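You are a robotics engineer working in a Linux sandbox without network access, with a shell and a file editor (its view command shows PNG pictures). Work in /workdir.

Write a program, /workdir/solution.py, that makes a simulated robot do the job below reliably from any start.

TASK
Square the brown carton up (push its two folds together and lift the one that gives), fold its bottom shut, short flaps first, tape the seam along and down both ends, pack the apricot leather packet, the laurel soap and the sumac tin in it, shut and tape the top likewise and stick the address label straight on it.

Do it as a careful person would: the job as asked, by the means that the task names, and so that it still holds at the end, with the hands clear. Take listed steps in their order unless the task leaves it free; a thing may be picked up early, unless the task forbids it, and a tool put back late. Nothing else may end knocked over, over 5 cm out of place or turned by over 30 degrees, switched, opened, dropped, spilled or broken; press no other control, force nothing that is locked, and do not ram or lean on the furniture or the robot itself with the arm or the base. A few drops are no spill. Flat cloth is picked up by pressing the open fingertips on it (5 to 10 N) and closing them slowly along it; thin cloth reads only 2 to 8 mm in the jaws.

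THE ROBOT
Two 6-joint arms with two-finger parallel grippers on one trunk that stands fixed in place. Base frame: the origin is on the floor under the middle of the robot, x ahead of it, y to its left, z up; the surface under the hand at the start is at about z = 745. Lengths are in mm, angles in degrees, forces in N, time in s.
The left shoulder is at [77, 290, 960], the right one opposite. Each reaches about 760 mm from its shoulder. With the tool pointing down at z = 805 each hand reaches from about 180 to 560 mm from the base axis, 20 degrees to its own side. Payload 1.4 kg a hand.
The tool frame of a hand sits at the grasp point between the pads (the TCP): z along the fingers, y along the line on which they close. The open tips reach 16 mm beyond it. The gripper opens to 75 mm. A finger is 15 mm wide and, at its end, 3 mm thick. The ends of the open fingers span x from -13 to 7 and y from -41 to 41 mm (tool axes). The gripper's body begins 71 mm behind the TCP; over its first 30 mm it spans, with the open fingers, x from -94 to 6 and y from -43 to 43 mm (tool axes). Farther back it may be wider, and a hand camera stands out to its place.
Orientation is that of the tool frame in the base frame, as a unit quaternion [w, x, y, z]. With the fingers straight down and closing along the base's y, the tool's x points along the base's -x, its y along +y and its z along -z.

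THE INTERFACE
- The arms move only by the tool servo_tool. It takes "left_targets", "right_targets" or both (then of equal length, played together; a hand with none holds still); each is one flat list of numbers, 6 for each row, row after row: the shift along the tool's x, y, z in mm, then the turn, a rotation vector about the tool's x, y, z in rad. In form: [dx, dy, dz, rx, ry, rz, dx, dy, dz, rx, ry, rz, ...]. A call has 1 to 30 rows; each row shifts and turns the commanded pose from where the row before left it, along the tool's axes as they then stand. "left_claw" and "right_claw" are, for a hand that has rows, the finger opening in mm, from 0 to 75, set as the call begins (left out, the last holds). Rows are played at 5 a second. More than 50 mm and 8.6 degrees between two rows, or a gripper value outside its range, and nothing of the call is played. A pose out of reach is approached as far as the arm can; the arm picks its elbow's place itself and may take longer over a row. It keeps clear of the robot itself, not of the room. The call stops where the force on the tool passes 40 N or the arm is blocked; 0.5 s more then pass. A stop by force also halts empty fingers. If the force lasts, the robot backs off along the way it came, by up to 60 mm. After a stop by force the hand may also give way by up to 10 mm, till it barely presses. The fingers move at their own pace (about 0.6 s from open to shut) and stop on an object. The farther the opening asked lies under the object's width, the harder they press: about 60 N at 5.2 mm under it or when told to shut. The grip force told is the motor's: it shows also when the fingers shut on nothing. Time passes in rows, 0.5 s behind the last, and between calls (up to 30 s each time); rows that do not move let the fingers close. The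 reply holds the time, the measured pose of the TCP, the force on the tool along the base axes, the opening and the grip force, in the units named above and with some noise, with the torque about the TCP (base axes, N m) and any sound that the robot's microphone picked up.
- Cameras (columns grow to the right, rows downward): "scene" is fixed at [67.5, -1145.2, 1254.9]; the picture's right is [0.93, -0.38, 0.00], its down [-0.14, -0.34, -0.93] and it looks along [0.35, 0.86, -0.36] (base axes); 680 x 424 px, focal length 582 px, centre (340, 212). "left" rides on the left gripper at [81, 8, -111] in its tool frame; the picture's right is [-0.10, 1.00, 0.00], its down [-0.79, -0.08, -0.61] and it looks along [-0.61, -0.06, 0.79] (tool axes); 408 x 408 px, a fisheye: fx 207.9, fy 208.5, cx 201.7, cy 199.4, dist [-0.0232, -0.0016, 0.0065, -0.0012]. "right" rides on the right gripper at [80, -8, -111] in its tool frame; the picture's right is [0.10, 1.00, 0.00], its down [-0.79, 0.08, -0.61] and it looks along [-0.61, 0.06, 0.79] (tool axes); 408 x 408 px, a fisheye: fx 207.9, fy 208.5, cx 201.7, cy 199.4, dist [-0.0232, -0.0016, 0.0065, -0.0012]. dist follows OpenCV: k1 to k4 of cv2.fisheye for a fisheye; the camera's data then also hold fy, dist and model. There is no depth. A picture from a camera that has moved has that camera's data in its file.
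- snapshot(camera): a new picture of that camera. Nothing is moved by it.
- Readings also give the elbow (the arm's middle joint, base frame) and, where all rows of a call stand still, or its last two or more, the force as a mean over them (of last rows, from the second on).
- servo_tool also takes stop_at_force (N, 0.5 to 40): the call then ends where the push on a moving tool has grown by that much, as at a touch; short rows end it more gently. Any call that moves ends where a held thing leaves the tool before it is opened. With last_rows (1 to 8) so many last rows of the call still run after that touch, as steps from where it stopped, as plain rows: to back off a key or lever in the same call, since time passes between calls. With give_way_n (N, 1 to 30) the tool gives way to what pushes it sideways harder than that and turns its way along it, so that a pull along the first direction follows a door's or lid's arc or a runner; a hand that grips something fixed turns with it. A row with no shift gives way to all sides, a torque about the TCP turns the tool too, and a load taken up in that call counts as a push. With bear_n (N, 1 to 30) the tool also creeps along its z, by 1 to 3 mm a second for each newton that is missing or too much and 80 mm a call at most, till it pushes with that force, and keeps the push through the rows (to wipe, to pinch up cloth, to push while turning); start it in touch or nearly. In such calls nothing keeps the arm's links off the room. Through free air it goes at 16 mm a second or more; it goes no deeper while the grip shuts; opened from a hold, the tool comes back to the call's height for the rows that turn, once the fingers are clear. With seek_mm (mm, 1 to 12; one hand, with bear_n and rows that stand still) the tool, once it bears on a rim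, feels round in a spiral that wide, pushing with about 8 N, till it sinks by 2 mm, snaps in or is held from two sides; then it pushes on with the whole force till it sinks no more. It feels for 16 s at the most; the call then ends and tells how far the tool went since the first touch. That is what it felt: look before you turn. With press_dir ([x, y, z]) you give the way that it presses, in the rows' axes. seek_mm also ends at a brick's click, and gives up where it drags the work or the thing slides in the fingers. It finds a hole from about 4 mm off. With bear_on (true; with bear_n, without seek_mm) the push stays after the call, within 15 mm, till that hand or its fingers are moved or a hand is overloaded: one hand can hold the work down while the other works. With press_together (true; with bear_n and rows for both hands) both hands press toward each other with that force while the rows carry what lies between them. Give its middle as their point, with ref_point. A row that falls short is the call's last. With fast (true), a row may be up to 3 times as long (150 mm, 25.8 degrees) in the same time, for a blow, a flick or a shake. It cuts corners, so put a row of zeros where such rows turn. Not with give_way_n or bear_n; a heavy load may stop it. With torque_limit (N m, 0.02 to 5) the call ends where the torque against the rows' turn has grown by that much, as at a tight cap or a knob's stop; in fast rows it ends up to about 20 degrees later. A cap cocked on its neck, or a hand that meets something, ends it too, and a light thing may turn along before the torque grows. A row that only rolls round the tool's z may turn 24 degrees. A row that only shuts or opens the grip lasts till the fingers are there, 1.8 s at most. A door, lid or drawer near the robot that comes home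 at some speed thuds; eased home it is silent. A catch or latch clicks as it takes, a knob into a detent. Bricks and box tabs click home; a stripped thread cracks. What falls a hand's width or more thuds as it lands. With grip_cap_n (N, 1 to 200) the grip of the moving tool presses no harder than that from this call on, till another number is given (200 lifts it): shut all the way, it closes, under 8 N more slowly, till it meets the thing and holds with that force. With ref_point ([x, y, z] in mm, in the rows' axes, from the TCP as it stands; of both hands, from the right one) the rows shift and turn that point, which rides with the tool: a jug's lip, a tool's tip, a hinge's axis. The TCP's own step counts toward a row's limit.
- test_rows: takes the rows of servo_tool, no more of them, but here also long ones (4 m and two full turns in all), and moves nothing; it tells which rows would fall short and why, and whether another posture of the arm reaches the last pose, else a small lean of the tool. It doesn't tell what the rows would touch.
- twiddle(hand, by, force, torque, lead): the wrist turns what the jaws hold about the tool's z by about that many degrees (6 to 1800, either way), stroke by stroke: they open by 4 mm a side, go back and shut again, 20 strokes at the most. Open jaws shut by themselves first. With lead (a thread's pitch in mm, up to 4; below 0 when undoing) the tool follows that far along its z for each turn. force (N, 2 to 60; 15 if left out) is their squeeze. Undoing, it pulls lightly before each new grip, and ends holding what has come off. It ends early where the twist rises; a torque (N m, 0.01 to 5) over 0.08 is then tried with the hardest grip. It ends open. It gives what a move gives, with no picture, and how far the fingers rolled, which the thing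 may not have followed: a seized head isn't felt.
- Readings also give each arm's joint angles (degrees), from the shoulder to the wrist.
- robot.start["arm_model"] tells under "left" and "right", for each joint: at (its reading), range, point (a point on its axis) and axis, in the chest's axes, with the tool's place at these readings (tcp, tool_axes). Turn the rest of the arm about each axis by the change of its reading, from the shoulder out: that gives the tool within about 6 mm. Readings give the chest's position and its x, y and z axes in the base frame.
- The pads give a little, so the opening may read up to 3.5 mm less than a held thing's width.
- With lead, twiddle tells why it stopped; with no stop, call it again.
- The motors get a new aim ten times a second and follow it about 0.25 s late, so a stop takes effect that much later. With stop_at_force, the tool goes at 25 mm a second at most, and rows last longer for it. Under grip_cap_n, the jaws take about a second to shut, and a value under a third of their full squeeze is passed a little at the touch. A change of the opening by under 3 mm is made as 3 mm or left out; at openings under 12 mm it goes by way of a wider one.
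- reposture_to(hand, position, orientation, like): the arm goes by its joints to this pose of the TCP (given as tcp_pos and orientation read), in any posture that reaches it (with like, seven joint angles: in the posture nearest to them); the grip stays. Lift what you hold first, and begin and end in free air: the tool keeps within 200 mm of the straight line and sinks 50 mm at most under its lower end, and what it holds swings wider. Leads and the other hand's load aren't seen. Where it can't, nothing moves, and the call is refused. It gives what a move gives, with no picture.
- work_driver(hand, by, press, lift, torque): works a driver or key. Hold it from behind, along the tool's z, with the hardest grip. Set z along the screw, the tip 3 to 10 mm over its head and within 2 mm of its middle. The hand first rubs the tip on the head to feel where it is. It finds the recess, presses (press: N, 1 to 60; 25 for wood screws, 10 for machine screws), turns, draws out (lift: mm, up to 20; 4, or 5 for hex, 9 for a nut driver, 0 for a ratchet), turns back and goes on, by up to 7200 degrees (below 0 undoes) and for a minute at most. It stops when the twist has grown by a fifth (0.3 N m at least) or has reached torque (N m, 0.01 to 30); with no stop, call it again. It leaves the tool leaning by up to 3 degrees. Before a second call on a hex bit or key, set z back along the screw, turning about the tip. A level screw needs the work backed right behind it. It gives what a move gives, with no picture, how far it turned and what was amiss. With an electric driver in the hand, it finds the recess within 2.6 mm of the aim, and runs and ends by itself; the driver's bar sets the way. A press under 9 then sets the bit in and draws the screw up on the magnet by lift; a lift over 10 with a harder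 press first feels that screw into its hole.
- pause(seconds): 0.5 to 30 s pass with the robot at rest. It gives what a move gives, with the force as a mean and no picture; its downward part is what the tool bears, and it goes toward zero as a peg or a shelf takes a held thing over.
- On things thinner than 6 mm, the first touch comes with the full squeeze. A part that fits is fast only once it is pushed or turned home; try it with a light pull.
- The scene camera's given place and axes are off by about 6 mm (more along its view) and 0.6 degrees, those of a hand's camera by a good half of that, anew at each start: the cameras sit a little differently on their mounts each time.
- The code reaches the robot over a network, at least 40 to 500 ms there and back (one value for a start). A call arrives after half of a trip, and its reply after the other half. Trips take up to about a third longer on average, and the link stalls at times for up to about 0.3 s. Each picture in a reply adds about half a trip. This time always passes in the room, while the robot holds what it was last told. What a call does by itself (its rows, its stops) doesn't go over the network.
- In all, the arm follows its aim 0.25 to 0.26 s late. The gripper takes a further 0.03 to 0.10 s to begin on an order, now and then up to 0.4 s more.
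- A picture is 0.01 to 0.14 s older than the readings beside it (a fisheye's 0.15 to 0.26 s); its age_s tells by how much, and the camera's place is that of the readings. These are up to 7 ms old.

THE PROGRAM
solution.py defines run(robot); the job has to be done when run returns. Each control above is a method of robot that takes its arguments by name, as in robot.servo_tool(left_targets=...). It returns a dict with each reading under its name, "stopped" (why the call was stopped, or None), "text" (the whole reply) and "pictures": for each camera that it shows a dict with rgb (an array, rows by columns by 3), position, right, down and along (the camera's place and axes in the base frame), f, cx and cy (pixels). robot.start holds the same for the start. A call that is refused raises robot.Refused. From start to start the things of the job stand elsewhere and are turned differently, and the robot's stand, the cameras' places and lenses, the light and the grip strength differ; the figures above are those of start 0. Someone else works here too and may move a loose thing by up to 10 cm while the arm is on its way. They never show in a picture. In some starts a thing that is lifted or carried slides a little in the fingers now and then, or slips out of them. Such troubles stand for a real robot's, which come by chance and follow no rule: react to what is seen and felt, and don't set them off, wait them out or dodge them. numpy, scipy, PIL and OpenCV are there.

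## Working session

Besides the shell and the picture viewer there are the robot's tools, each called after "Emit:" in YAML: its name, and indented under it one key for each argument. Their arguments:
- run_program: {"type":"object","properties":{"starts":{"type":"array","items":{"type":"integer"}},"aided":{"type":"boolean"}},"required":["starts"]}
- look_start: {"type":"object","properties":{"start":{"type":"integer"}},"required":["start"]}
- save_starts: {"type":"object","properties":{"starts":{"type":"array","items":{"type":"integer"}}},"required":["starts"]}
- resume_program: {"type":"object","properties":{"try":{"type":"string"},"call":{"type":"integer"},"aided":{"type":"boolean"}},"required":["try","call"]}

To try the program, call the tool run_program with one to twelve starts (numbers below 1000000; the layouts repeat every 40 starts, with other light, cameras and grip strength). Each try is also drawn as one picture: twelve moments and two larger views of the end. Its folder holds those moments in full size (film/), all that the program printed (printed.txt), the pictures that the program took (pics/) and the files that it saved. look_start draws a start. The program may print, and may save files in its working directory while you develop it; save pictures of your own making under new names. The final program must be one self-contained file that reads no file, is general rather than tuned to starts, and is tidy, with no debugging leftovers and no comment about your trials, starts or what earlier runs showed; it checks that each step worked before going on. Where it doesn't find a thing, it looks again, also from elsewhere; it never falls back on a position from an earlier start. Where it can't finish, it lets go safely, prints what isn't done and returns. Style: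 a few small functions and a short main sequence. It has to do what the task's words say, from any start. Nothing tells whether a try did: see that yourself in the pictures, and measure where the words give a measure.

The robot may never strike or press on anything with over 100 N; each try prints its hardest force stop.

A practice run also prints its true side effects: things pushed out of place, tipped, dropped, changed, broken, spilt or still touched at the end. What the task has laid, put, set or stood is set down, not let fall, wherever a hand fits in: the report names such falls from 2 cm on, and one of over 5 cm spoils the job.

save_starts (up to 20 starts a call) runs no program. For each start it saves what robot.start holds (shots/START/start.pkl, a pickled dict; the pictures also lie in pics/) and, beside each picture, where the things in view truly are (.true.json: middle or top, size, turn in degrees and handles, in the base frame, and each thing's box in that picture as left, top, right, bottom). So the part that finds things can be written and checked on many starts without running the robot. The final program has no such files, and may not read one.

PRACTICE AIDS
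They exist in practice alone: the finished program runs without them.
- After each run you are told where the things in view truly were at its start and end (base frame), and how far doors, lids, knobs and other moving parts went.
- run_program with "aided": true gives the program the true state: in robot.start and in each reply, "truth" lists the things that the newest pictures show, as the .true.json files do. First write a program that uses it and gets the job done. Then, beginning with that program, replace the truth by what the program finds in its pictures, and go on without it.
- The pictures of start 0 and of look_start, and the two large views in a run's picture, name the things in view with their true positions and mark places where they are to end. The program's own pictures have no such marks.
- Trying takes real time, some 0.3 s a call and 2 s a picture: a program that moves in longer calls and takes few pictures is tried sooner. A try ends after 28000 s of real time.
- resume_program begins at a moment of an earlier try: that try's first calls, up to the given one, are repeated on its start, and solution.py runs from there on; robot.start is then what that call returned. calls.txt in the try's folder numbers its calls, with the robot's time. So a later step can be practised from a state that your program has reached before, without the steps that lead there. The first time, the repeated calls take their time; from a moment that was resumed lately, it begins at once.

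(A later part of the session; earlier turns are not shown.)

View /workdir/v/a.png

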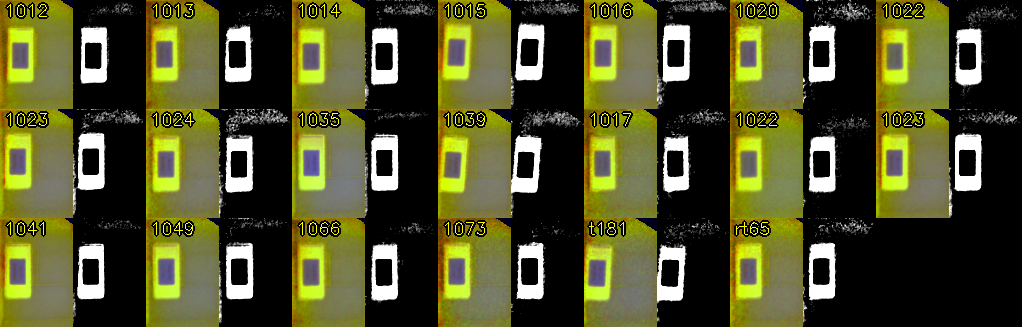

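```bash
cd /workdir && wc -l src/*.py && cat src/m_main.py && cat src/j_pack.py
```

```text
   606 src/a_core.py
   191 src/c_vision.py
    98 src/d_survey.py
   120 src/d_trays.py
    55 src/e_carton.py
   244 src/f_square.py
   255 src/g_fold.py
   357 src/h_tape.py
    98 src/i_turn.py
   115 src/j_pack.py
   145 src/k_label.py
    78 src/m_main.py
  2362 total


# ---------------------------------------------------------------- the job

STEPS = {
    "looking over the table": (survey, make_room, rack_gun),
    "squaring the carton up": (hook_flap, lift_wall, push_folds, stand_up),
    "folding its bottom shut": (fold_short, fold_long),
    "taping its bottom": (tape,),
    "turning it over": (lay_on_end, set_upright),
    "packing it": (pack,),
    "folding its top shut": (fold_short, fold_long),
    "taping its top": (tape,),
    "sticking the label on": (stick_label,),
}
TIDYING = {
    "clearing the trays' places": (put_gun, push_carton_aside),
    "putting the tape gun back": (return_gun,),
    "putting the trays back": (return_trays,),
}


def free_hand(bot, side):
    """Stops pushing, puts down what the hand holds (but for the gun and the label) and draws the hand back."""
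    arm = bot.arm[side]
    bot.move(**{side: arm.true(), side + "_push": 0 * UP}, stop_at_force=40)
    if arm.thing == "gun":
        roller = at(arm.goal, arm.contact)
        out = shifted(arm.goal, 15 * unit(roller - bot.known.get("box", arm.goal)[:3, 3]))
        bot.move(right=[out, shifted(out, np.clip(TABLE + 270 - roller[2], 0, 150) * UP)], stop_at_force=40)
        return
    if arm.thing != "label":
        if arm.weight:
            bot.move(**{side: shifted(arm.goal, (TABLE + 20 - arm.goal[2, 3]) * UP)}, speed=25, stop_at_force=8)
        if arm.thing or 1.5 < arm.width < 30:
            bot.grip(side, min(arm.width + 20, 75), grip_cap_n=200)
        arm.carry()
    ways = ([shifted(back(arm.goal, out), up * UP)] for out, up in ((70, 0), (50, 50), (0, 70), (30, 0)))
    bot.move(**{side: bot.choose(side, ways, least=-30)}, speed=50, stop_at_force=25)


def park(bot, side):
    if side == "right":
        put_gun(bot)
    bot.go(side, REST)


def retreat(bot):
    """Gets both hands clear of the work; one may have to wait for the other."""
    for action, side in itertools.product((free_hand, park, park), SIDES[::-1]):
        with contextlib.suppress(Trouble, bot.robot.Refused):
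            action(bot, side)


def persist(bot, action):
    """Does one action, which checks its own result; after a failure, looks at the carton anew and tries again."""
    for bot.tries in range(4):
        try:
            if bot.tries and "corner" in bot.known:
                see_box(bot, bend=10) if "box" in bot.known else see_tube(bot)
            action(bot)
            return True
        except (Trouble, bot.robot.Refused) as trouble:
            print(f"{action.__name__}: {trouble}")
            dbg([f.name for f in traceback.extract_tb(trouble.__traceback__)][1:])
            snap(bot, "trouble")
            retreat(bot)
    return False


def run(robot):
    bot, missing = Robot(robot), []
    for name, actions in STEPS.items():
        if missing or not all(persist(bot, action) for action in actions):
            missing.append(name)
    missing += [name for name, actions in TIDYING.items() if not all(persist(bot, action) for action in actions)]
    retreat(bot)
    print("Not done: " + "; ".join(missing) if missing else "Done.")


# ---------------------------------------------------------------- packing

# For each item: its hand, the turns to grip it at, its way in, and the hand's pitch and slant in the carton.
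# The hand just fits between the short flaps; the way is x above the flaps, between them and at the bottom, and y.
PACKING = {"packet": ("left", (0, 180), (8, 4, 0, -37), 0, -18),
           "soap": ("right", (0, 180, 90, 270), (8, 4, -4, 30), 0, 14),
           "tin": ("right", (0, 25, -25, 50, -50), (68, 59, 59, 30), 34, 14)}


def around(p, R):
    """The pose of a hand that has the point p between its pads."""
    return pose(p - R @ [-3, 0, 8], R)


def grip_for(bot, name):
    side, turns, _, pitch, _ = PACKING[name]
    T = bot.known[name] if name != "tin" else pose(bot.known[name][:3, 3])

    def ways():
        for slant, askew, tilt, about in itertools.product((0, 10, -10), (0, 18, -18), (pitch, 10, 20, 30), turns):
            grip = around(at(T, [0, 0, 17 + abs(slant) / 2]), T[:3, :3] @ rz(about + askew) @ rx(slant) @ hand(0, tilt))
            yield [grip, back(grip, 50), back(grip, 100)]

    return bot.choose(side, ways(), (name, *TRAYS, "table"), enough=10)[0]


def pick(bot, side, name):
    """Takes an item, after making sure from just above it that it still lies there."""
    see(bot, side, name)
    for _ in range(4):
        before = bot.known[name]
        bot.go(side, back(grip_for(bot, name), 100), 75, hold=2)
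        T, score, quality = find([bot.look(side)], name, near=before[:2, 3], reach=(100, 100))
        dbg(name, T[:3, 3], heading(T[:3, 0]).round(), round(score, 2), round(quality, 2))
        if score > 0.6 and quality > 0.4 and gap(before, T)[0] < 13 or gap(before, see(bot, side, name))[0] < 12:
            break
    grip = grip_for(bot, name)
    bot.go(side, back(grip, 80))
    bot.settle(side, back(grip, 45))
    bot.move(**{side: grip}, speed=60, hold=1)
    width = bot.grip(side, 0, 8, grip_cap_n=30)
    snap(bot, "gripped")
    if width < 25:
        raise Dropped(f"the {name} is not between the fingers")
    del bot.room[name]
    bot.arm[side].carry(name, 0.8, load=[(x, 0, 8, 27) for x in ((-32, 0, 32) if name == "packet" else (0,))])
    bot.move(**{side: back(grip, 100)}, speed=80, hold=1)
    if bot.arm[side].width < 25:
        raise Dropped(f"the {name} has not come up with the hand")


def way_in(bot, name):
    """Poses that lead an item from above the flaps down to its place."""
    side, _, (high, low, end, y), pitch, slant = PACKING[name]
    B = bot.known["box"]

    def ways():
        R, tipping = B[:3, :3] @ rx(slant) @ hand(0, pitch), rz(bot.arm[side].bearing(B[:3, 3])) @ [0, -1, 0]
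        for lean in range(0, 41, 8):
            yield [around(at(B, [x, y * aside, z]), turn(tipping, lean * part) @ R) for x, aside, z, part in (
                (high, 0.6, 185, 1), (high, 0.7, 120, 0.5), (high, 0.8, 55, 0.05), (low, 0.9, 5, 0), (end, 1, -25, 0))]

    return bot.choose(side, ways(), ("carton", "table"), enough=30)


def put_in(bot, side, name, way):
    bot.go(side, way[0])
    bot.move(**{side: way[1:]}, speed=70, hold=1)
    snap(bot, "in")
    bot.arm[side].carry()
    bot.move(**{side: shifted(way[-1], -12 * UP)}, speed=25, hold=2)
    if bot.arm[side].width < 25:
        raise Dropped(f"the {name} is no longer between the fingers")
    bot.grip(side, min(bot.arm[side].width + 11, 75), 5, grip_cap_n=200)
    bot.move(**{side: way[::-1]}, speed=80, hold=2)


def lies_inside(bot, side, name):
    """Looks into the carton from where the hand is."""
    B, (z, patches, yaws, _) = bot.known["box"], THINGS[name]
    score, T = spot([bot.look(side)], TABLE + z + 2, patches, yaws, near=B[:2, 3], reach=(130, 110))
    dbg(name, "inside", round(score, 2), at(inv(B), T[:3, 3]))
    return score > 0.35 and (np.abs(at(inv(B), T[:3, 3])[:2]) < [100, 65]).all()


def pack_item(bot, name):
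    """Brings an item into the carton; if it slips out of the fingers, looks where it fell and takes it again."""
    side = PACKING[name][0]
    bot.go(other(side), REST)
    way = way_in(bot, name)
    for _ in range(5):
        if name not in bot.room:
            bot.go(side, way[0], 60, hold=2)
            if lies_inside(bot, side, name):
                return
            note(bot, name, bot.known[name])
        try:
            pick(bot, side, name)
            put_in(bot, side, name, way)
        except Dropped as trouble:
            print(trouble)
            bot.arm[side].carry()
            bot.known[name] = pose([*bot.arm[side].true()[:2, 3], TABLE])
            bot.move(**{side: shifted(bot.arm[side].goal, 40 * UP)}, grip_cap_n=200)
    raise Trouble(f"the {name} keeps slipping out of the fingers")


def pack(bot):
    for name in ITEMS:
        if name not in bot.known["packed"]:
            pack_item(bot, name)
            bot.known["packed"].append(name)
    see_box(bot)
```

```bash
cd /workdir && cat src/g_fold.py && cat src/d_survey.py
```

```text
# ---------------------------------------------------------------- standing the carton up and folding its flaps

# Where the carton stands while its bottom is shut, and from then on.
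PLACES = {"bottom": pose([393, -69, TABLE + 130.5], rz(12.5)), "top": pose([437, -70, TABLE + 59.3], rz(14))}
FLAP_HOLDS = (("left", 35, -1, 0), ("right", 20, 1, 0), ("left", 35, -1, 65), ("near", 46, 1, 12),
              ("right", 35, 1, -65))


def pinch(F, skew, depth, along=0.0, camera=-1):
    """The pose of a hand that holds the flap F from above; its camera is on this side, its tips lean the other way."""
    z = ry(camera * skew) @ -UP
    return F @ tip([along, -BOARD / 2, depth], axes(z, [camera, 0, 0]))


def note_box(bot, B, upper, lower=None, corner=None):
    known = bot.known
    known.update(box=B, upper=np.array(upper, float), lower=known["lower"] if lower is None else lower,
                 corner=known["corner"] if corner is None else corner)
    bot.room["carton"] = panels(B, known["upper"], known["lower"], known["corner"])


def box_state(bot):
    return [bot.known[key] for key in ("box", "upper", "lower", "corner")]


def doubt(bot):
    """Remembers the carton's present state as one that it may still be in after the next move."""
    B, upper, lower, corner = box_state(bot)
    bot.known["maybe"].append((B, upper.copy(), lower, corner))


def see_box(bot, bend=6, favour=0.01):
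    """Measures where the carton stands, how square it is and how its upper flaps stand; returns the pictures.

    Of the states that it may be in, the one that fits best is taken, with a favour for the one that is expected.
    If none fits well, it is sought round about.
    """
    def measure(B, upper, lower, corner):
        def state(x):
            return moved(B, x), upper + x[5:] * (list(upper) != SHUT), lower, np.clip(corner + x[4], 85, 95)

        x, quality = fit(views, lambda x: faces(*state(x)), (8, 8, 4, 2, 4, *[bend] * 4))
        return quality, state(x)

    views = look_round(bot, at(bot.known["box"], [0, 0, 50]))
    states = [box_state(bot), *bot.known["maybe"]]
    found = [measure(*state) for state in states]
    if max(quality for quality, _ in found) < 0.39 + 0.03 * bot.tries:
        found += [measure(search(views, B, faces(np.eye(4), *shape))[0], *shape) for B, *shape in states]
    qualities = [quality + favour * (k % len(states) == 0) for k, (quality, _) in enumerate(found)]
    dbg("box", np.round(qualities, 3).tolist())
    if max(qualities) < 0.31:
        raise Trouble("the carton is not to be seen")
    note_box(bot, *found[np.argmax(qualities)][1])
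    bot.known["maybe"] = []
    return views


def stand_up(bot):
    """Takes the carton by its bent flap and stands it on its top flaps, bottom up."""
    def holding(B, sag=0):
        return pinch(flap(B, "left", bent - sag, corner), 38, 38)

    if "box" not in bot.known:
        note_box(bot, tube(bot.known["carton"], bot.known["corner"]), (0, 0, bot.known["bent"], 0), (0, 0, 0, 0))
    (start, (_, _, bent, _), _, corner), end = box_state(bot), PLACES["bottom"]
    if start[2, 2] > 0.5:
        return
    bot.meet(back(holding(start), 70), REST, (50, None))
    bot.move(left=holding(start), speed=60)
    if bot.grip("left", 0, 6, grip_cap_n=30) < 1.5:
        raise Trouble("the bent flap is not between the fingers")
    bot.arm["left"].carry("carton", 0.8, at(inv(holding(start)), start[:3, 3]))
    doubt(bot)
    note_box(bot, end, bot.known["upper"])
    way, turns = [], [heading(B[:3, 0]) for B in (start, end)]
    for s in np.linspace(0, 1, 9):
        B = pose(blend(start, end, s)[:3, 3] + np.sin(np.pi * s) * np.array([-40, 60, 0]),
                 rz(turns[0] + s ** 1.5 * (turns[1] - turns[0])) @ rx(90 - 90 * s))
        B[2, 3] = TABLE + 30 + np.abs(B[2, :3]) @ [114, 79, 131]
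        way.append(holding(B, 4 * s))
    bot.move(left=way, speed=100, spin=25, hold=3)
    bot.move(left=shifted(holding(end, 2), 3 * UP), speed=30)
    bot.arm["left"].carry()
    bot.move(left=shifted(holding(end), 2 * UP), hold=2)
    bot.grip("left", 40, grip_cap_n=200)
    bot.move(left=back(holding(end), 60))
    see_box(bot)
    if bot.known["box"][2, 2] < 0.5:
        raise Trouble("the carton does not stand")


def on_flap(bot, name, skew, camera, along, most=90):
    """The pose in which the left hand pinches an upper flap, and lets it lean inward by so much at most."""
    B, upper, _, corner = box_state(bot)
    return pinch(flap(B, name, min(upper[WALLS.index(name)], most), corner), skew, 41, along, camera)


def hold_flap(bot, name, skew, camera, along, most=90):
    if bot.arm["left"].thing != name:
        let_go(bot, "left")
        bot.grip("left", 40, 3)
        rise = -on_flap(bot, name, 0, camera, along)[:3, 2]
        ways = ([shifted(back(on_flap(bot, name, skew + more, camera, along), out), up * rise)]
                for more, out, up in ((0, 35, 35), (15, 45, 22), (0, 60, 0)))
        bot.meet(bot.choose("left", ways, ("right",), enough=25, least=-10)[0], REST)
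        bot.move(left=on_flap(bot, name, skew, camera, along, most), speed=60)
        if bot.grip("left", 0, 5) < 1.5:
            raise Trouble(f"the {name} flap is not between the fingers")
        bot.arm["left"].carry(name)


def let_go(bot, side, width=34, away=60):
    """Opens a hand that holds something, and draws it back."""
    arm = bot.arm[side]
    if arm.thing:
        arm.carry()
        bot.move(**{side: arm.goal, side + "_push": 0 * UP})
        bot.grip(side, max(width, min(arm.width + 16, 75)), grip_cap_n=200)
        bot.move(**{side: back(arm.goal, away)})


def centre_box(bot):
    """Slides the standing carton back to its working place by a flap, if it has strayed from there."""
    def ease(hold):
        grip = on_flap(bot, *hold)
        return min(bot.ease("left", [back(grip, 60), grip, to @ inv(B) @ grip], ("right", "carton")), 20)

    B, upper, lower, _ = box_state(bot)
    place = PLACES["top" if lower[0] > 45 else "bottom"]
    to = pose([*place[:2, 3], B[2, 3]], place[:3, :3])
    far, askew = gap(B, to)
    if (far > 25 - 5 * bot.tries or askew > 5 - bot.tries) and list(upper) != SHUT:
        dbg("centre", B[:3, 3], heading(B[:3, 0]), [round(ease(hold)) for hold in FLAP_HOLDS])
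        holds = [hold for hold in FLAP_HOLDS if upper[WALLS.index(hold[0])] < 80]
        hold_flap(bot, *max(holds or FLAP_HOLDS, key=ease))
        bot.move(left=to @ inv(B) @ bot.arm["left"].goal, speed=30, spin=10, hold=3)
        note_box(bot, to, upper)
        let_go(bot, "left")
        see_box(bot)


def error(arm):
    """How far the point where the hand pushes lies from where it is meant to be."""
    return at(arm.true(), arm.contact) - at(arm.goal, arm.contact)


def bend(bot, side, name, turns, play=0):
    """Pushes a flap inward while the other hand holds the carton, keeps it there till it has set, and lets it back.

    The turns are the hand's bearing, tilt and roll at the start, half way and at the end. A short flap is pushed with
    shut fingers and folded far enough to spring back to level; a long one is pushed with one finger's pad.
    """
    def touch(angle):
        R = B[:3, :3] @ hand(*(np.interp(angle, [0, to / 2, to], values) for values in zip(*turns)))
        slack = play * np.clip((100 - angle) / 20, -1, 1) * np.clip(angle / 15, 0, 1) * B[:3, 0]
        return shifted(touching(flap(B, name, angle, corner), R, 56, 9 * short, finger, opening), give + slack)

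    def press(angle, aside=0):
        """Tells by how many degrees the flap lags, and by how far the finger has slid toward the flap's edge."""
        F = flap(B, name, angle - np.clip(lag, 0, 20), corner)
        force = np.interp(angle - start, [0, 22, 90, 155], [0, 4.6, 4.6, 3.6]) * (1 if short else 1.5)
        inward = np.interp(angle, [-10, 15, 50], [0, 1.5 if short else 3, 0])
        push = F[:3, :3] @ [aside, -force - more, outward - inward]
        if holder.thing:
            holder.contact = at(inv(holder.goal), at(touch(angle), pusher.contact))
        bot.move(**{side: touch(angle), side + "_push": push, other(side): holder.goal,
                    other(side) + "_push": -push * [0.8, 0.8, 0]}, speed=45)
        moved_by = error(holder) * [1, 1, 0] - give
        give[:] += 0.7 * moved_by
        give[:] *= 14 / max(np.linalg.norm(give), 14)
        _, behind, beyond = (error(pusher) - moved_by) @ flap(B, name, angle, corner)[:3, :3]
        dbg(f"{angle:.0f}:{behind:.0f}/{beyond:.0f}", end=" ")
        if abs(beyond) > 32 or np.linalg.norm(moved_by) > 24:
            raise Trouble(f"the finger has slid off the {name} flap")
        if behind < -35 and angle < 90:
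            upper[k] = start - 28
            raise Trouble(f"the finger has missed the {name} flap")
        return behind, beyond

    (B, upper, _, corner), k, give = box_state(bot), WALLS.index(name), np.zeros(3)
    pusher, holder, start = bot.arm[side], bot.arm[other(side)], upper[k]
    short, to, opening, finger = (True, 166 - 8 * k, 0, 0) if k < 2 else (False, 90, 34, 1 if side == "left" else -1)
    doubt(bot)
    pusher.carry(contact=(-1, finger * opening / 2, 14))
    bot.go(side, back(touch(start - 10), 35), opening)
    bot.move(**{side: touch(start - 10)}, speed=60)
    angle, lag, more, outward, asides = start - 5, 0, 0, 0, itertools.cycle((2.5, -2.5, 4, -4))
    for _ in range(26):
        last, angle = angle, min(to, angle + 15 - np.clip(lag - 3, 0, 15))
        lag, slid = press(angle, next(asides) if angle < last + 6 and angle < to else 0)
        if angle > 20 and abs(lag) < 12:
            upper[k] = max(upper[k], 0.6 * angle)
        more = np.clip(more + 0.1 * lag, 0 if angle < 100 else -1.5, 4)
        outward = np.clip(outward - 0.1 * slid * (angle > 35), -2.5, 2.5)
        if last == to and abs(lag) < (12 if short else 18):
            break
    else:
        raise Trouble(f"the {name} flap does not fold")
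    bot.robot.pause(seconds=25)
    upper[k] = 0.6 * to
    note_box(bot, B, upper)
    way = [touch(angle) for angle in np.linspace(to, 0.6 * to - 12, 5)]
    bot.move(**{side: way[1], other(side): holder.goal}, left_push=0 * UP, right_push=0 * UP, speed=60)
    bot.move(**{side: way[2:] + [shifted(way[-1], 25 * UP)]}, speed=80)
    pusher.carry()
    snap(bot, "free")


def fold_short(bot):
    """Folds the two short flaps in, and looks that they stay down."""
    centre_box(bot)
    if bot.known["upper"][0] < 80:
        hold_flap(bot, "near", 46, 1, 12)
        bend(bot, "right", "far", [(8, 48, -4), (13, 19, 0), (0, 30, 0)])
    if bot.known["upper"][1] < 80:
        hold_flap(bot, "left", 20, -1, 65, most=-8)
        bend(bot, "right", "near", [(43, 19, -43), (27, 22, -27), (51, 13, -51)], play=4)
    let_go(bot, "left")
    see_box(bot, bend=10)
    if bot.known["upper"][:2].min() < 80:
        raise Trouble("a short flap still stands up")


def backstop(bot):
    """The right hand's poses with its open fingertips just short of the carton's right wall, and against it."""
    def ways():
        for bearing, roll in ((90, 0), (80, 14), (82, 0), (72, 0), (62, 0)):
            R = hand(bearing, 46, roll)
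            T = tip([0, -84 - 35 * abs(R[1, 1]), 43 - 17 * abs(R[2, 1])], R)
            yield [bot.known["box"] @ shifted(T, [0, y, 0]) for y in (-25, 0)]

    return bot.choose("right", ways(), {"left", *bot.room} - {"trunk"}, enough=1, least=-1)


def fold_long(bot):
    """Folds the two long flaps over the short ones; they spring back half way."""
    centre_box(bot)
    if bot.known["upper"][3] < 40:
        hold_flap(bot, "left", 20, -1, 65)
        bend(bot, "right", "right", [(55, 40, -52)] * 3)
        let_go(bot, "left")
    if bot.known["upper"][2] < 40:
        clear, against = backstop(bot)
        bot.arm["right"].carry(contact=(-6, 0, 14))
        bot.go("right", clear, 70)
        bot.move(right=against, speed=50)
        bend(bot, "left", "left", [(-55, 40, 52)] * 3)
        bot.move(right=clear)
        bot.arm["right"].carry()
    see_box(bot, bend=10)
    if bot.known["upper"][2:].min() < 40:
        raise Trouble("a long flap still stands up")


# ---------------------------------------------------------------- looking

ITEMS = ("packet", "soap", "tin")
SURVEY = [[0, 9, 99, 72, 90, 0], [2, 33, 68, 78, 90, 80], [10, 23, 91, 58, 125, 32], [5, 0, 112, 26, 135, 80],
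          [20, -3, 117, 14, 105, 11], [-8, 12, 104, 44, 90, -20], [38, 22, 88, 58, 97, 38], [36, 14, 96, 52, 80, -55],
          [25, 8, 98, 42, 50, -80], [10, 22, 84, 73, 90, -95], [14, 3, 119, 46, 52, -12], [30, 30, 72, 66, 112, -20]]


def note(bot, name, T):
    """Remembers where a thing lies on the table and keeps the arms off it."""
    bot.known[name] = T = pose([*T[:2, 3], TABLE], T[:3, :3])
    parts = [block(P, *(2 * half[[0, 0, 1]] if len(half) == 2 else 2 * half)) for P, half in PARTS[name]]
    if name == "gun":
        parts.append(block(pose([65, -25, 34], rz(-40)), 100, 40, 52))
    bot.room[name] = [(T @ P, half) for P, half in parts]
    return T


def peek(bot, side, target, distance=270, rolls=(0, 40, -40, 80, -80)):
    """Takes a picture of a place from as steeply above as the hand can get."""
    def ways():
        inward = (0, -45, 45) if side == "left" else (0, 45, -45)
        for aside, far, tilt, roll in itertools.product(inward, (1, 1.25, 1.5), (0, 15, 30, 45), rolls):
            R = hand(bot.arm[side].bearing(target) + aside, tilt, roll)
            yield [pose(target - R @ (far * distance * unit([-0.26, 0, 0.96]) + [81, 0, -111]), R)]

    bot.go(side, bot.choose(side, ways(), enough=30, least=15)[0], hold=2)
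    return bot.look(side)


def look_round(bot, target):
    """Takes two pictures of a place with each hand."""
    views = []
    for side in SIDES:
        if bot.apart(side, bot.arm[side].q)[0] < 120:
            bot.go(other(side), REST)
        views += [peek(bot, side, target, 330, rolls) for rolls in ((70, 50), (-70, -50))]
    return views


def see(bot, side, name):
    """Finds a thing where it was last seen, or else from farther off and round about that place."""
    last, parts = bot.known[name], PARTS[name]
    aim = last[:3, 3] + [max((outline(parts)[0] @ last[0, :3]).max() - 110, 0), 0, 0]
    for far, by in ((260, (0, 0, 0)), (340, (-70, 0, 0)), (340, (0, 150, 0)), (340, (0, -150, 0))):
        try:
            views = [peek(bot, side, aim + by, far, rolls) for rolls in ((40, 20, 0), (-40, -20, 0))]
        except Trouble:
            continue
        T, score, quality = find(views, name, near=last[:2, 3], reach=(far, far))
        if gap(last, T)[0] < 15:
            T, quality = max((T, quality), locate(views, last, parts), key=lambda pair: pair[1])
        dbg(name, T[:3, 3], heading(T[:3, 0]).round(), round(score, 2), round(quality, 2))
        if score > 0.75 and quality > 0.45:
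            return note(bot, name, T)
    raise Trouble(f"the {name} is not to be seen")


def survey(bot):
    """Looks over the table from many postures, calibrates the arms on these views and finds the things."""
    views, aside = [], np.array([-6, 0, 0, 0, 0, 8]) * bot.tries
    for k in range(len(SURVEY)):
        bot.swing(left=SURVEY[k - 4] + aside, right=SURVEY[k] + aside, hold=2)
        views += [bot.look(side) for side in SIDES]
    if calibrate(list(bot.arm.values()), views) < 300:
        raise Trouble("the cameras' pictures do not agree")
    for arm in bot.arm.values():
        learn_tint(arm, views)
    found = {name: find(views, name) for name in THINGS}
    dbg({name: np.round(f[1:], 2).tolist() for name, f in found.items()})
    for name, (_, score, quality) in found.items():
        if score < 0.4 or quality < 0.38 - 0.04 * bot.tries:
            raise Trouble(f"the {name} is not to be seen")
    level = np.median([T[2, 3] for T, _, _ in found.values()])
    for arm in bot.arm.values():
        arm.lift(TABLE - level)
    for view in views:
        view.place()
    for name, (T, _, _) in found.items():
        note(bot, name, T)
    survey_room(bot, views)


def survey_room(bot, views):
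    """Notes the trays, the stand with the instructions, and from the table's corner the wall and the counter."""
    for name, (_, things, middle, _) in TRAYS.items():
        note(bot, name, locate(views, bot.known[things[0]] @ pose(middle), PARTS[name], (5, 5, 2, 3))[0])
    stand = spot(views, TABLE + 15, STAND, range(-36, 37, 6), near=(690, 0), reach=(170, 450))[1]
    bot.room["stand"] = [block(stand @ pose([0, 0, 0], ry(12)) @ pose([70, 0, 150]), 160, 440, 330)]
    xs, ys = np.arange(100, 700, 4), np.arange(-900, 1000, 4)
    wood = colours(plan_view(views, pose(TABLE * UP), xs, ys))["wood"]
    edge = bot.known["edge"] = ys[np.convolve(wood[xs > 330].mean(0), np.ones(1090 // 4), "valid").argmax()]
    front = xs[np.cumsum(0.4 - wood[:, abs(ys - edge - 220) < 200].mean(1)).argmax()]
    bot.room["wall"] = [block(pose([400, edge + 1090 + 145, 1000]), 1600, 200, 1200),
                        block(pose([front - 400, edge - 95 - 400, 870 - 400]), 800, 800, 800)]
    dbg("edge", edge, front)
```

```bash
cd /workdir && cat src/c_vision.py && cat src/d_trays.py && cat dev/s43.py dev/s44.py
```

```text
# ---------------------------------------------------------------- finding things

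def shades(view):
    """Redness, yellowness and brightness of each pixel, against the table's."""
    logs = np.log(cv2.GaussianBlur(view.rgb, (0, 0), 0.6).astype(np.float32) + 8)
    return (logs @ [[1, 0, 1 / 3], [-1, 1, 1 / 3], [0, -1, 1 / 3]] - view.arm.tint).astype(np.float32)


def plan_view(views, T, xs, ys):
    """The shades of the level plane T as seen from above: at each place the median of the five steepest views."""
    grid = at(T, np.dstack([*np.meshgrid(xs, ys, indexing="ij"), np.zeros((len(xs), len(ys)))]))
    layers, slants = [], []
    for view in views:
        uv, ray = view.pixels(grid).astype(np.float32), view.T[:3, 3] - grid
        seen = cv2.remap(view.clear(), uv, None, cv2.INTER_NEAREST) > 0
        layers.append(np.where(seen[..., None], cv2.remap(shades(view), uv, None, cv2.INTER_LINEAR), np.inf))
        slants.append(np.where(seen, np.hypot(ray[..., 0], ray[..., 1]) / ray[..., 2], np.inf))
    layers = np.sort(np.take_along_axis(np.array(layers), np.argsort(slants, axis=0)[:5, ..., None], 0), axis=0)
    middle = np.isfinite(layers).sum(0, keepdims=True) // 2
    return np.nan_to_num(np.take_along_axis(layers, middle, 0)[0], posinf=-1)


def colours(plan):
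    """How well each place of a plan view fits each colour, from 0 to 1."""
    red, yellow, light = np.moveaxis(plan, -1, 0)

    def every(*excess):
        return np.clip(0.5 + 5 * np.min(excess, axis=0), 0, 1)

    return {"red": every(red - 0.35, 0.1 - yellow), "green": every(-0.18 - red, yellow + 0.1),
            "orange": every(red - 0.05, yellow - 0.2), "white": every(light - 0.4, -0.15 - yellow),
            "black": every(-0.1 - red, -0.2 - yellow, 0.05 - light, light + 0.99),
            "wood": every(red + 0.12, yellow + 0.18),
            "card": every(light / 2 - 1.5 * red + 0.04, 0.55 - light, red + 0.2, 0.2 - np.abs(yellow))}


def spot(views, z, patches, yaws, near=(480, 0), reach=(330, 680)):
    """Where a pattern of patches (colour, weight, x, y, length, width) fits the level z best, and how well."""
    xs, ys = (np.arange(c - r, c + r, 4.0) for c, r in zip(near, reach))
    maps = colours(plan_view(views, pose(z * UP), xs, ys))
    size = int(max(np.hypot(abs(x) + a / 2, abs(y) + (b or a) / 2) for _, _, x, y, a, b in patches) / 4) + 1
    cells = 4.0 * (np.indices((2 * size + 1,) * 2).transpose(1, 2, 0) - size)
    best = (-1, None)
    for yaw in yaws:
        score = 0
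        for colour, weight, x, y, a, b in patches:
            off = np.abs(cells @ rz(yaw)[:2, :2] - [x, y])
            inside = (off <= [a / 2, b / 2]).all(-1) if b else np.linalg.norm(off, axis=-1) <= a / 2
            score += weight * cv2.filter2D(maps[colour], -1, inside / inside.sum(), borderType=cv2.BORDER_CONSTANT)
        i, j = np.unravel_index(score.argmax(), score.shape)
        if score[i, j] > best[0]:
            best = score[i, j], pose([xs[i], ys[j], TABLE], rz(yaw))
    return best


def outline(parts):
    """Points along the edges of blocks and of discs (which have two sizes only), and the edges' directions."""
    points, ways = [], []
    for T, half in parts:
        if len(half) == 2:
            turns = np.linspace(0, 2 * np.pi, int(half[0] * 0.6) + 8, endpoint=False)
            way = np.column_stack([-np.sin(turns), np.cos(turns), 0 * turns])
            local = np.column_stack([half[0] * np.cos(turns), half[0] * np.sin(turns), half[1] + 0 * turns])
        else:
            rows = [(np.roll([s, b, c], k) * half, np.eye(3)[k]) for k in range(3)
                    for s in np.linspace(-1, 1, int(half[k] / 7) + 2)[1:-1]
                    for b in ((-1, 1) if half[k - 2] > 2 else (1,)) for c in ((-1, 1) if half[k - 1] > 2 else (1,))]
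            local, way = map(np.array, zip(*rows))
        points.append(at(T, local))
        ways.append(way @ T[:3, :3].T)
    return np.vstack(points), np.vstack(ways)


def visible(view, points, parts):
    """Which points the view shows, with the parts in the way."""
    uv = np.clip(view.pixels(points).round().astype(int), 0, np.array(view.rgb.shape[1::-1]) - 1)
    seen = cv2.erode(view.clear(), np.ones((7, 7), np.uint8), borderValue=0)[uv[:, 1], uv[:, 0]] > 0
    for T, half in parts:
        half = np.maximum(np.r_[[0.75 * half[0]] * 2, half[1]] if len(half) == 2 else half - 0.7, 0.01)
        eye, ends = at(inv(T), view.T[:3, 3]), at(inv(T), points)
        hits = np.sort((np.array([-half, half])[:, None] - eye) / (ends - eye + 1e-9), axis=0)
        seen &= ~((hits[0].max(1) < hits[1].min(1)) & (hits[0].max(1) < 0.995))
    return seen


def edge_profiles(view, parts, points, ways, spread):
    """For each seen point: the edge strength across its edge, and how the model's numbers move it along that."""
    seen = visible(view, points[0], parts)
    uv = view.pixels(points[:, seen])
    along = view.pixels(points[0, seen] + ways[seen]) - uv[0]
    along /= np.linalg.norm(along, axis=1, keepdims=True) + 1e-9
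    across = along[:, ::-1] * [1, -1]
    moves = ((uv[1:] - uv[0]) * across).sum(-1).T * 10
    step = np.maximum(np.linalg.norm(moves * spread, axis=1) / 7, 0.4)[:, None]
    if not seen.any():
        return np.zeros((0, 41)), moves
    line = uv[0, :, None] + (step * np.arange(-21, 22))[..., None] * across[:, None]
    logs = np.log(view.rgb.astype(np.float32) + 25)
    cut = sum(cv2.remap(logs, (line + k * along[:, None]).astype(np.float32), None, cv2.INTER_LINEAR)
              for k in (-2, -1, 0, 1, 2)) / 5
    change = cut[:, 2:] - cut[:, :-2]
    strength = np.linalg.norm(change - 0.5 * change.mean(-1, keepdims=True), axis=-1)
    return strength / (strength.max(1, keepdims=True) + 0.025), moves / step


def fit(views, model, spread):
    """The numbers, from zero within about their spread, that lay the model on the pictures' edges, and how well."""
    rng, spread = np.random.default_rng(0), np.array(spread, float)
    x = np.zeros(len(spread))
    for scale in (1, 0.5, 0.22, 0.1, 0.04):
        parts = model(x)
        points = np.array([outline(model(x + d))[0] for d in np.vstack([0 * x, 0.1 * np.eye(len(x))])])
        ways = outline(parts)[1]
        profiles, moves = map(np.vstack, zip(*[edge_profiles(v, parts, points, ways, scale * spread) for v in views]))
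        if len(profiles) < 8:
            return x, 0.0
        pick = rng.permutation(len(profiles))[:900]
        profiles, moves, rows = profiles[pick], moves[pick], np.arange(len(pick))
        mean, cover = 0 * x, np.diag((1.3 * scale * spread) ** 2)
        for _ in range(10):
            tries = rng.multivariate_normal(mean, cover, 500)
            where = np.clip(20 + tries @ moves.T, 0, 39.99)
            cell, part = where.astype(int), where % 1
            score = (profiles[rows, cell] * (1 - part) + profiles[rows, cell + 1] * part).mean(1)
            best = np.argsort(0.004 * (((x + tries) / spread) ** 2).sum(1) - score)[:40]
            mean, cover = tries[best].mean(0), 0.8 * np.cov(tries[best].T) + 0.2 * cover
        x = x + mean
    return x, score[best].mean()


def moved(T, x):
    """T shifted by x[0], x[1] and x[3] along the base's axes and turned by x[2] about the vertical."""
    return pose(T[:3, 3] + [x[0], x[1], x[3]], rz(x[2]) @ T[:3, :3])


def locate(views, T, parts, spread=(8, 8, 5, 3)):
    """Refines the pose of a rigid thing that stands level."""
    x, quality = fit(views, lambda x: [(moved(T, x) @ P, half) for P, half in parts], spread)
    return moved(T, x), quality


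def search(views, T, parts, more=()):
    """Like locate, for a thing that may stand a hand's width from where it is expected, or near some more poses."""
    ring = [shifted(T, rz(angle) @ [far, 0, 0]) for far, step in ((0, 360), (55, 60), (105, 36))
            for angle in range(0, 360, step)]
    return max((locate(views, T, parts, (22, 22, 9, 2)) for T in [*ring, *more]), key=lambda pair: pair[1])


def lying(x, y, top, *size):
    """A block or a disc (diameter, height) with its top at this height."""
    return block(pose([x, y, top - size[-1] / 2]), *size)


# Each thing has its origin on the table: the level and pattern to spot it by, the turns to try, and its parts.
THINGS = {
    "carton": (8, [("card", 2.6, 75, 0, 370, 262), ("card", -1.6, 75, 0, 430, 322)], range(-135, -44, 4),
               [lying(75, 0, 11, 370, 262, 0), *[lying(40, v, 11, 0, 70, 0) for v in (-95, 95)]]),
    "soap": (37, [("green", 1.5, 0, 0, 58, 46), ("green", -0.5, 0, 0, 80, 70)], range(0, 180, 10),
             [lying(0, 0, 37, 58, 46, 32)]),
    "tin": (31, [("red", 1.5, 0, 0, 54, 0), ("red", -1.2, 0, 0, 90, 0), ("white", 0.7, 0, 0, 20, 0),
                 ("white", -0.7, 0, 0, 90, 0)], [0], [lying(0, 0, 31, 54, 26)]),
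    "packet": (25, [("orange", 1.8, 0, 0, 110, 50), ("orange", -1.5, 0, 0, 140, 80), ("white", 0.6, 0, 0, 44, 22),
                    ("white", -0.6, 0, 0, 140, 80)], range(0, 180, 6), [lying(0, 0, 25, 110, 50, 20)]),
    "label": (80, [("white", 1, 0, 0, 62, 100), ("white", -0.6, 0, 0, 110, 150), ("black", 0.7, 0, 37, 120, 110)],
              range(0, 360, 6), [lying(0, 0, 80, 62, 100, 0), lying(0, 37, 79.5, 120, 110, 75)]),
    "gun": (50, [("red", 0.7, 0, 0, 70, 0), ("orange", 0.6, 0, 0, 104, 0), ("red", 0.5, -122, -27.5, 125, 24)],
            range(0, 360, 5), [lying(0, 0, 59, 72, 2), lying(0, 0, 59, 104, 50), lying(103, -59, 60, 23, 50),
                               lying(-123, -27.5, 49, 125, 22, 34)]),
}
STAND = [("white", 1, 25, 0, 50, 340), ("white", -1, -25, 0, 50, 340)]
# For each tray: the hand on its side, the things on it, its middle in the frame of the first of them, and its size.
TRAYS = {"gun tray": ("right", ("gun", "soap", "tin"), (-35, 34, 0), (340, 250)),
         "label tray": ("left", ("label", "packet"), (0, -44, 0), (180, 300))}
PARTS = {name: thing[3] for name, thing in THINGS.items()}
PARTS.update({name: [lying(0, 0, 12, *tray[3], 12)] for name, tray in TRAYS.items()})


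def find(views, name, **where):
    """Where a thing is, and how sure the colours and the edges are of it."""
    z, patches, yaws, parts = THINGS[name]
    score, T = spot(views, TABLE + z, patches, yaws, **where)
    turns = {"label": (0, 180), "soap": (0, 90)}.get(name, (0,))
    T, quality = max((locate(views, T @ pose(R=rz(about)), parts) for about in turns), key=lambda pair: pair[1])
    return T, score, quality


def learn_tint(arm, views):
    plan = plan_view([v for v in views if v.arm is arm], pose(TABLE * UP), range(260, 620, 10), range(-300, 400, 10))
    arm.tint = arm.tint + np.median(plan.reshape(-1, 3), axis=0)


# ---------------------------------------------------------------- making room

def rim_grips(name):
    """Poses of a hand that pinches a tray's rim, in the tray's frame; those near the middle of a side come first."""
    size = TRAYS[name][3]
    for lean, along, tilt, about, flip in itertools.product((0, 12), (0, 30, -30, 70, -70, 105, -105), (0, 22, 40),
                                                            (0, 90, 180, 270), (0, 180)):
        length, width = size[::-1] if about % 180 else size
        if abs(along) < length / 2 - 25:
            yield pose(R=rz(about)) @ tip([along, width / 2 - 3, 5], rx(-lean) @ hand(flip, tilt), x=3 * (tilt > 0))


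def drag_tray(bot, name, to):
    """Pinches a tray's rim, slides the tray with the things on it, and looks where it got to."""
    def ways():
        for grip in rim_grips(name):
            lever = np.cross((T @ grip)[:3, 3] - T[:3, 3], way)[2]
            if abs(lever) < 115 and (T @ grip)[1, 3] > bot.known["edge"] + 10:
                if bot.ease(side, [to @ grip, back(to @ grip, 60)], set(bot.room) - {"trunk", "wall"}) > 10:
                    yield [back(T @ grip, 60), T @ grip]

    side, T = TRAYS[name][0], bot.known[name]
    way = unit(to[:3, 3] - T[:3, 3])
    bot.go(other(side), REST)
    bot.grip(side, 20 + 5 * bot.tries)
    above, grip = bot.choose(side, ways(), (name, "table"), enough=6, least=-6)
    dbg("rim", at(inv(T), grip[:3, 3]), (inv(T) @ grip)[:3, 2])
    bot.go(side, above)
    bot.settle(side, back(grip, 25))
    bot.move(**{side: grip, side + "_push": -(3 + bot.tries) * UP}, speed=30, hold=2)
    if not 2 < bot.grip(side, 0, 5) < 12:
        raise Trouble(f"the {name}'s rim is not between the fingers")
    bot.arm[side].carry(name)
    snap(bot, "rim")
    end = to @ inv(T) @ grip
    bot.move(**{side: blend(grip, end, 0.1), side + "_push": 3 * way}, speed=20)
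    bot.move(**{side: end}, speed=30, spin=6, hold=3)
    snap(bot, "slid")
    bot.move(**{side: end @ inv(bot.arm[side].true()) @ end}, speed=30, spin=6, hold=3)
    guess = bot.arm[side].true() @ inv(grip) @ T
    snap(bot, "slid")
    let_go(bot, side, 18)
    guess = pose([*guess[:2, 3], TABLE], rz(heading(guess[:3, 0])))
    note_tray(bot, name, guess)
    see_tray(bot, name)


def note_tray(bot, name, T):
    shift = pose([*T[:2, 3], TABLE], T[:3, :3]) @ inv(bot.known[name])
    for thing in {name, *TRAYS[name][1]} & set(bot.room):
        note(bot, thing, shift @ bot.known[thing])


def see_tray(bot, name):
    T = bot.known[name]
    views = [peek(bot, TRAYS[name][0], T[:3, 3], 320, rolls) for rolls in ((40, 20, 0), (-40, -20, 0))]
    T, quality = search(views, T, PARTS[name], [blend(*bot.known["moves"][name], s) for s in np.linspace(0, 1, 9)])
    dbg(name, T[:3, 3], heading(T[:3, 0]).round(), round(quality, 2))
    if quality < 0.3:
        raise Trouble(f"the {name} is not to be seen")
    note_tray(bot, name, T)


def bring_tray(bot, name, to):
    def astray():
        return np.linalg.norm(at(bot.known[name], rim) - at(to, rim), axis=1).max()

    rim = outline(PARTS[name])[0]
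    for allowed in (22, 32):
        if astray() > allowed:
            drag_tray(bot, name, to)
    if astray() > 42:
        raise Trouble(f"the {name} does not slide")


def make_room(bot):
    """Slides the gun's tray aside if it cramps the work, and the other one nearer if the packet is out of reach."""
    known = bot.known
    bot.meet(REST, REST, (0, 0))
    if "moves" not in known:
        known["moves"], T = {}, known["gun tray"]
        if at(T, outline(PARTS["gun tray"])[0])[:, 1].max() > -190:
            square = rz(180 * round(heading(T[:3, 0]) / 180))
            known["moves"]["gun tray"] = T, pose([min(T[0, 3], 470), max(-345, known["edge"] + 55), TABLE], square)
        elif handiness(bot, roomy_place(bot, known["carton"])) < 10:
            known["moves"]["gun tray"] = T, shifted(T, [0, -40, 0])
        beyond = np.linalg.norm(known["packet"][:2, 3] - [60, 300]) - 520
        if beyond > 25:
            known["moves"]["label tray"] = known["label tray"], shifted(known["label tray"], [-1.1 * beyond, 0, 0])
    for name, (_, to) in known["moves"].items():
        if bot.tries:
            see_tray(bot, name)
        bring_tray(bot, name, to)


def push_carton_aside(bot):
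    """Pushes the carton to the left with two fingertips, if the gun's tray or its handle's swing needs the room."""
    known, needed = bot.known, []
    if "box" not in known:
        return
    if "gun tray" in known["moves"]:
        needed.append(at(known["moves"]["gun tray"][0], outline(PARTS["gun tray"])[0])[:, 1].max() + 15)
    if gap(known["rack"], known["gun home"])[1] > 60:
        needed.append(known["gun tray"][1, 3] + 270)
    B, way = known["box"], max(needed, default=-np.inf) - outline(bot.room["carton"])[0][:, 1].min()
    if way > 0:
        (clear, start), by = backstop(bot), (way + 12) * B[:3, 1] / B[1, 1]
        bot.meet(REST, clear, (None, 70))
        bot.move(right=[start, shifted(start, by)], speed=40, hold=2)
        bot.move(right=shifted(start, by - 30 * B[:3, 1]))
        note_box(bot, shifted(B, by), bot.known["upper"])
        see_box(bot)


def return_trays(bot):
    for name, (home, _) in bot.known.get("moves", {}).items():
        see_tray(bot, name)
        bring_tray(bot, name, home)
from util import *
S=[]
for p in sorted(glob.glob('/workdir/runs/09[34]_*')):
    t=open(p+'/dev.txt').read(); f=glob.glob(p+'/ck_11_set*')
    if not f: continue
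    V,arms,L=load(p); B=pickle.load(open(f[0],'rb'))['known']['box']
    for m in re.finditer(r'\n(\d+) in l.*\n(?:.*\n)??(\w+) inside (\S+)',t):
        v=[v for v in V if v.arm and v.n>int(m[1])][0]; S.append((p[-4:],m[2],float(m[3]),B,v))
pickle.dump([(a,b,c,B,{n:plan_view([v],B@pose([0,0,THINGS[n][0]-57]),range(-108,109,2),range(-72,73,2)) for n in ITEMS}) for a,b,c,B,v in S],open('/tmp/inside.pkl','wb'))
from util import *
S=pickle.load(open('/tmp/inside.pkl','rb')); ims=[]
np.set_printoptions(precision=2)
for a,n,sc,B,P in S:
    if n=='packet':
        p=P[n]; ims.append(label(np.hstack([np.uint8(np.clip(128+200*p[...,::-1]*[.5,1,1],0,255)),np.uint8(255*colours(p)['orange'])[...,None].repeat(3,2)]),a))
        print(a,sc,np.median(p[30:40,10:28].reshape(-1,3),0),np.percentile(p[:,40:].reshape(-1,3),98,axis=0),np.median(p[:,40:].reshape(-1,3),0))
save(grid(ims,7))
```

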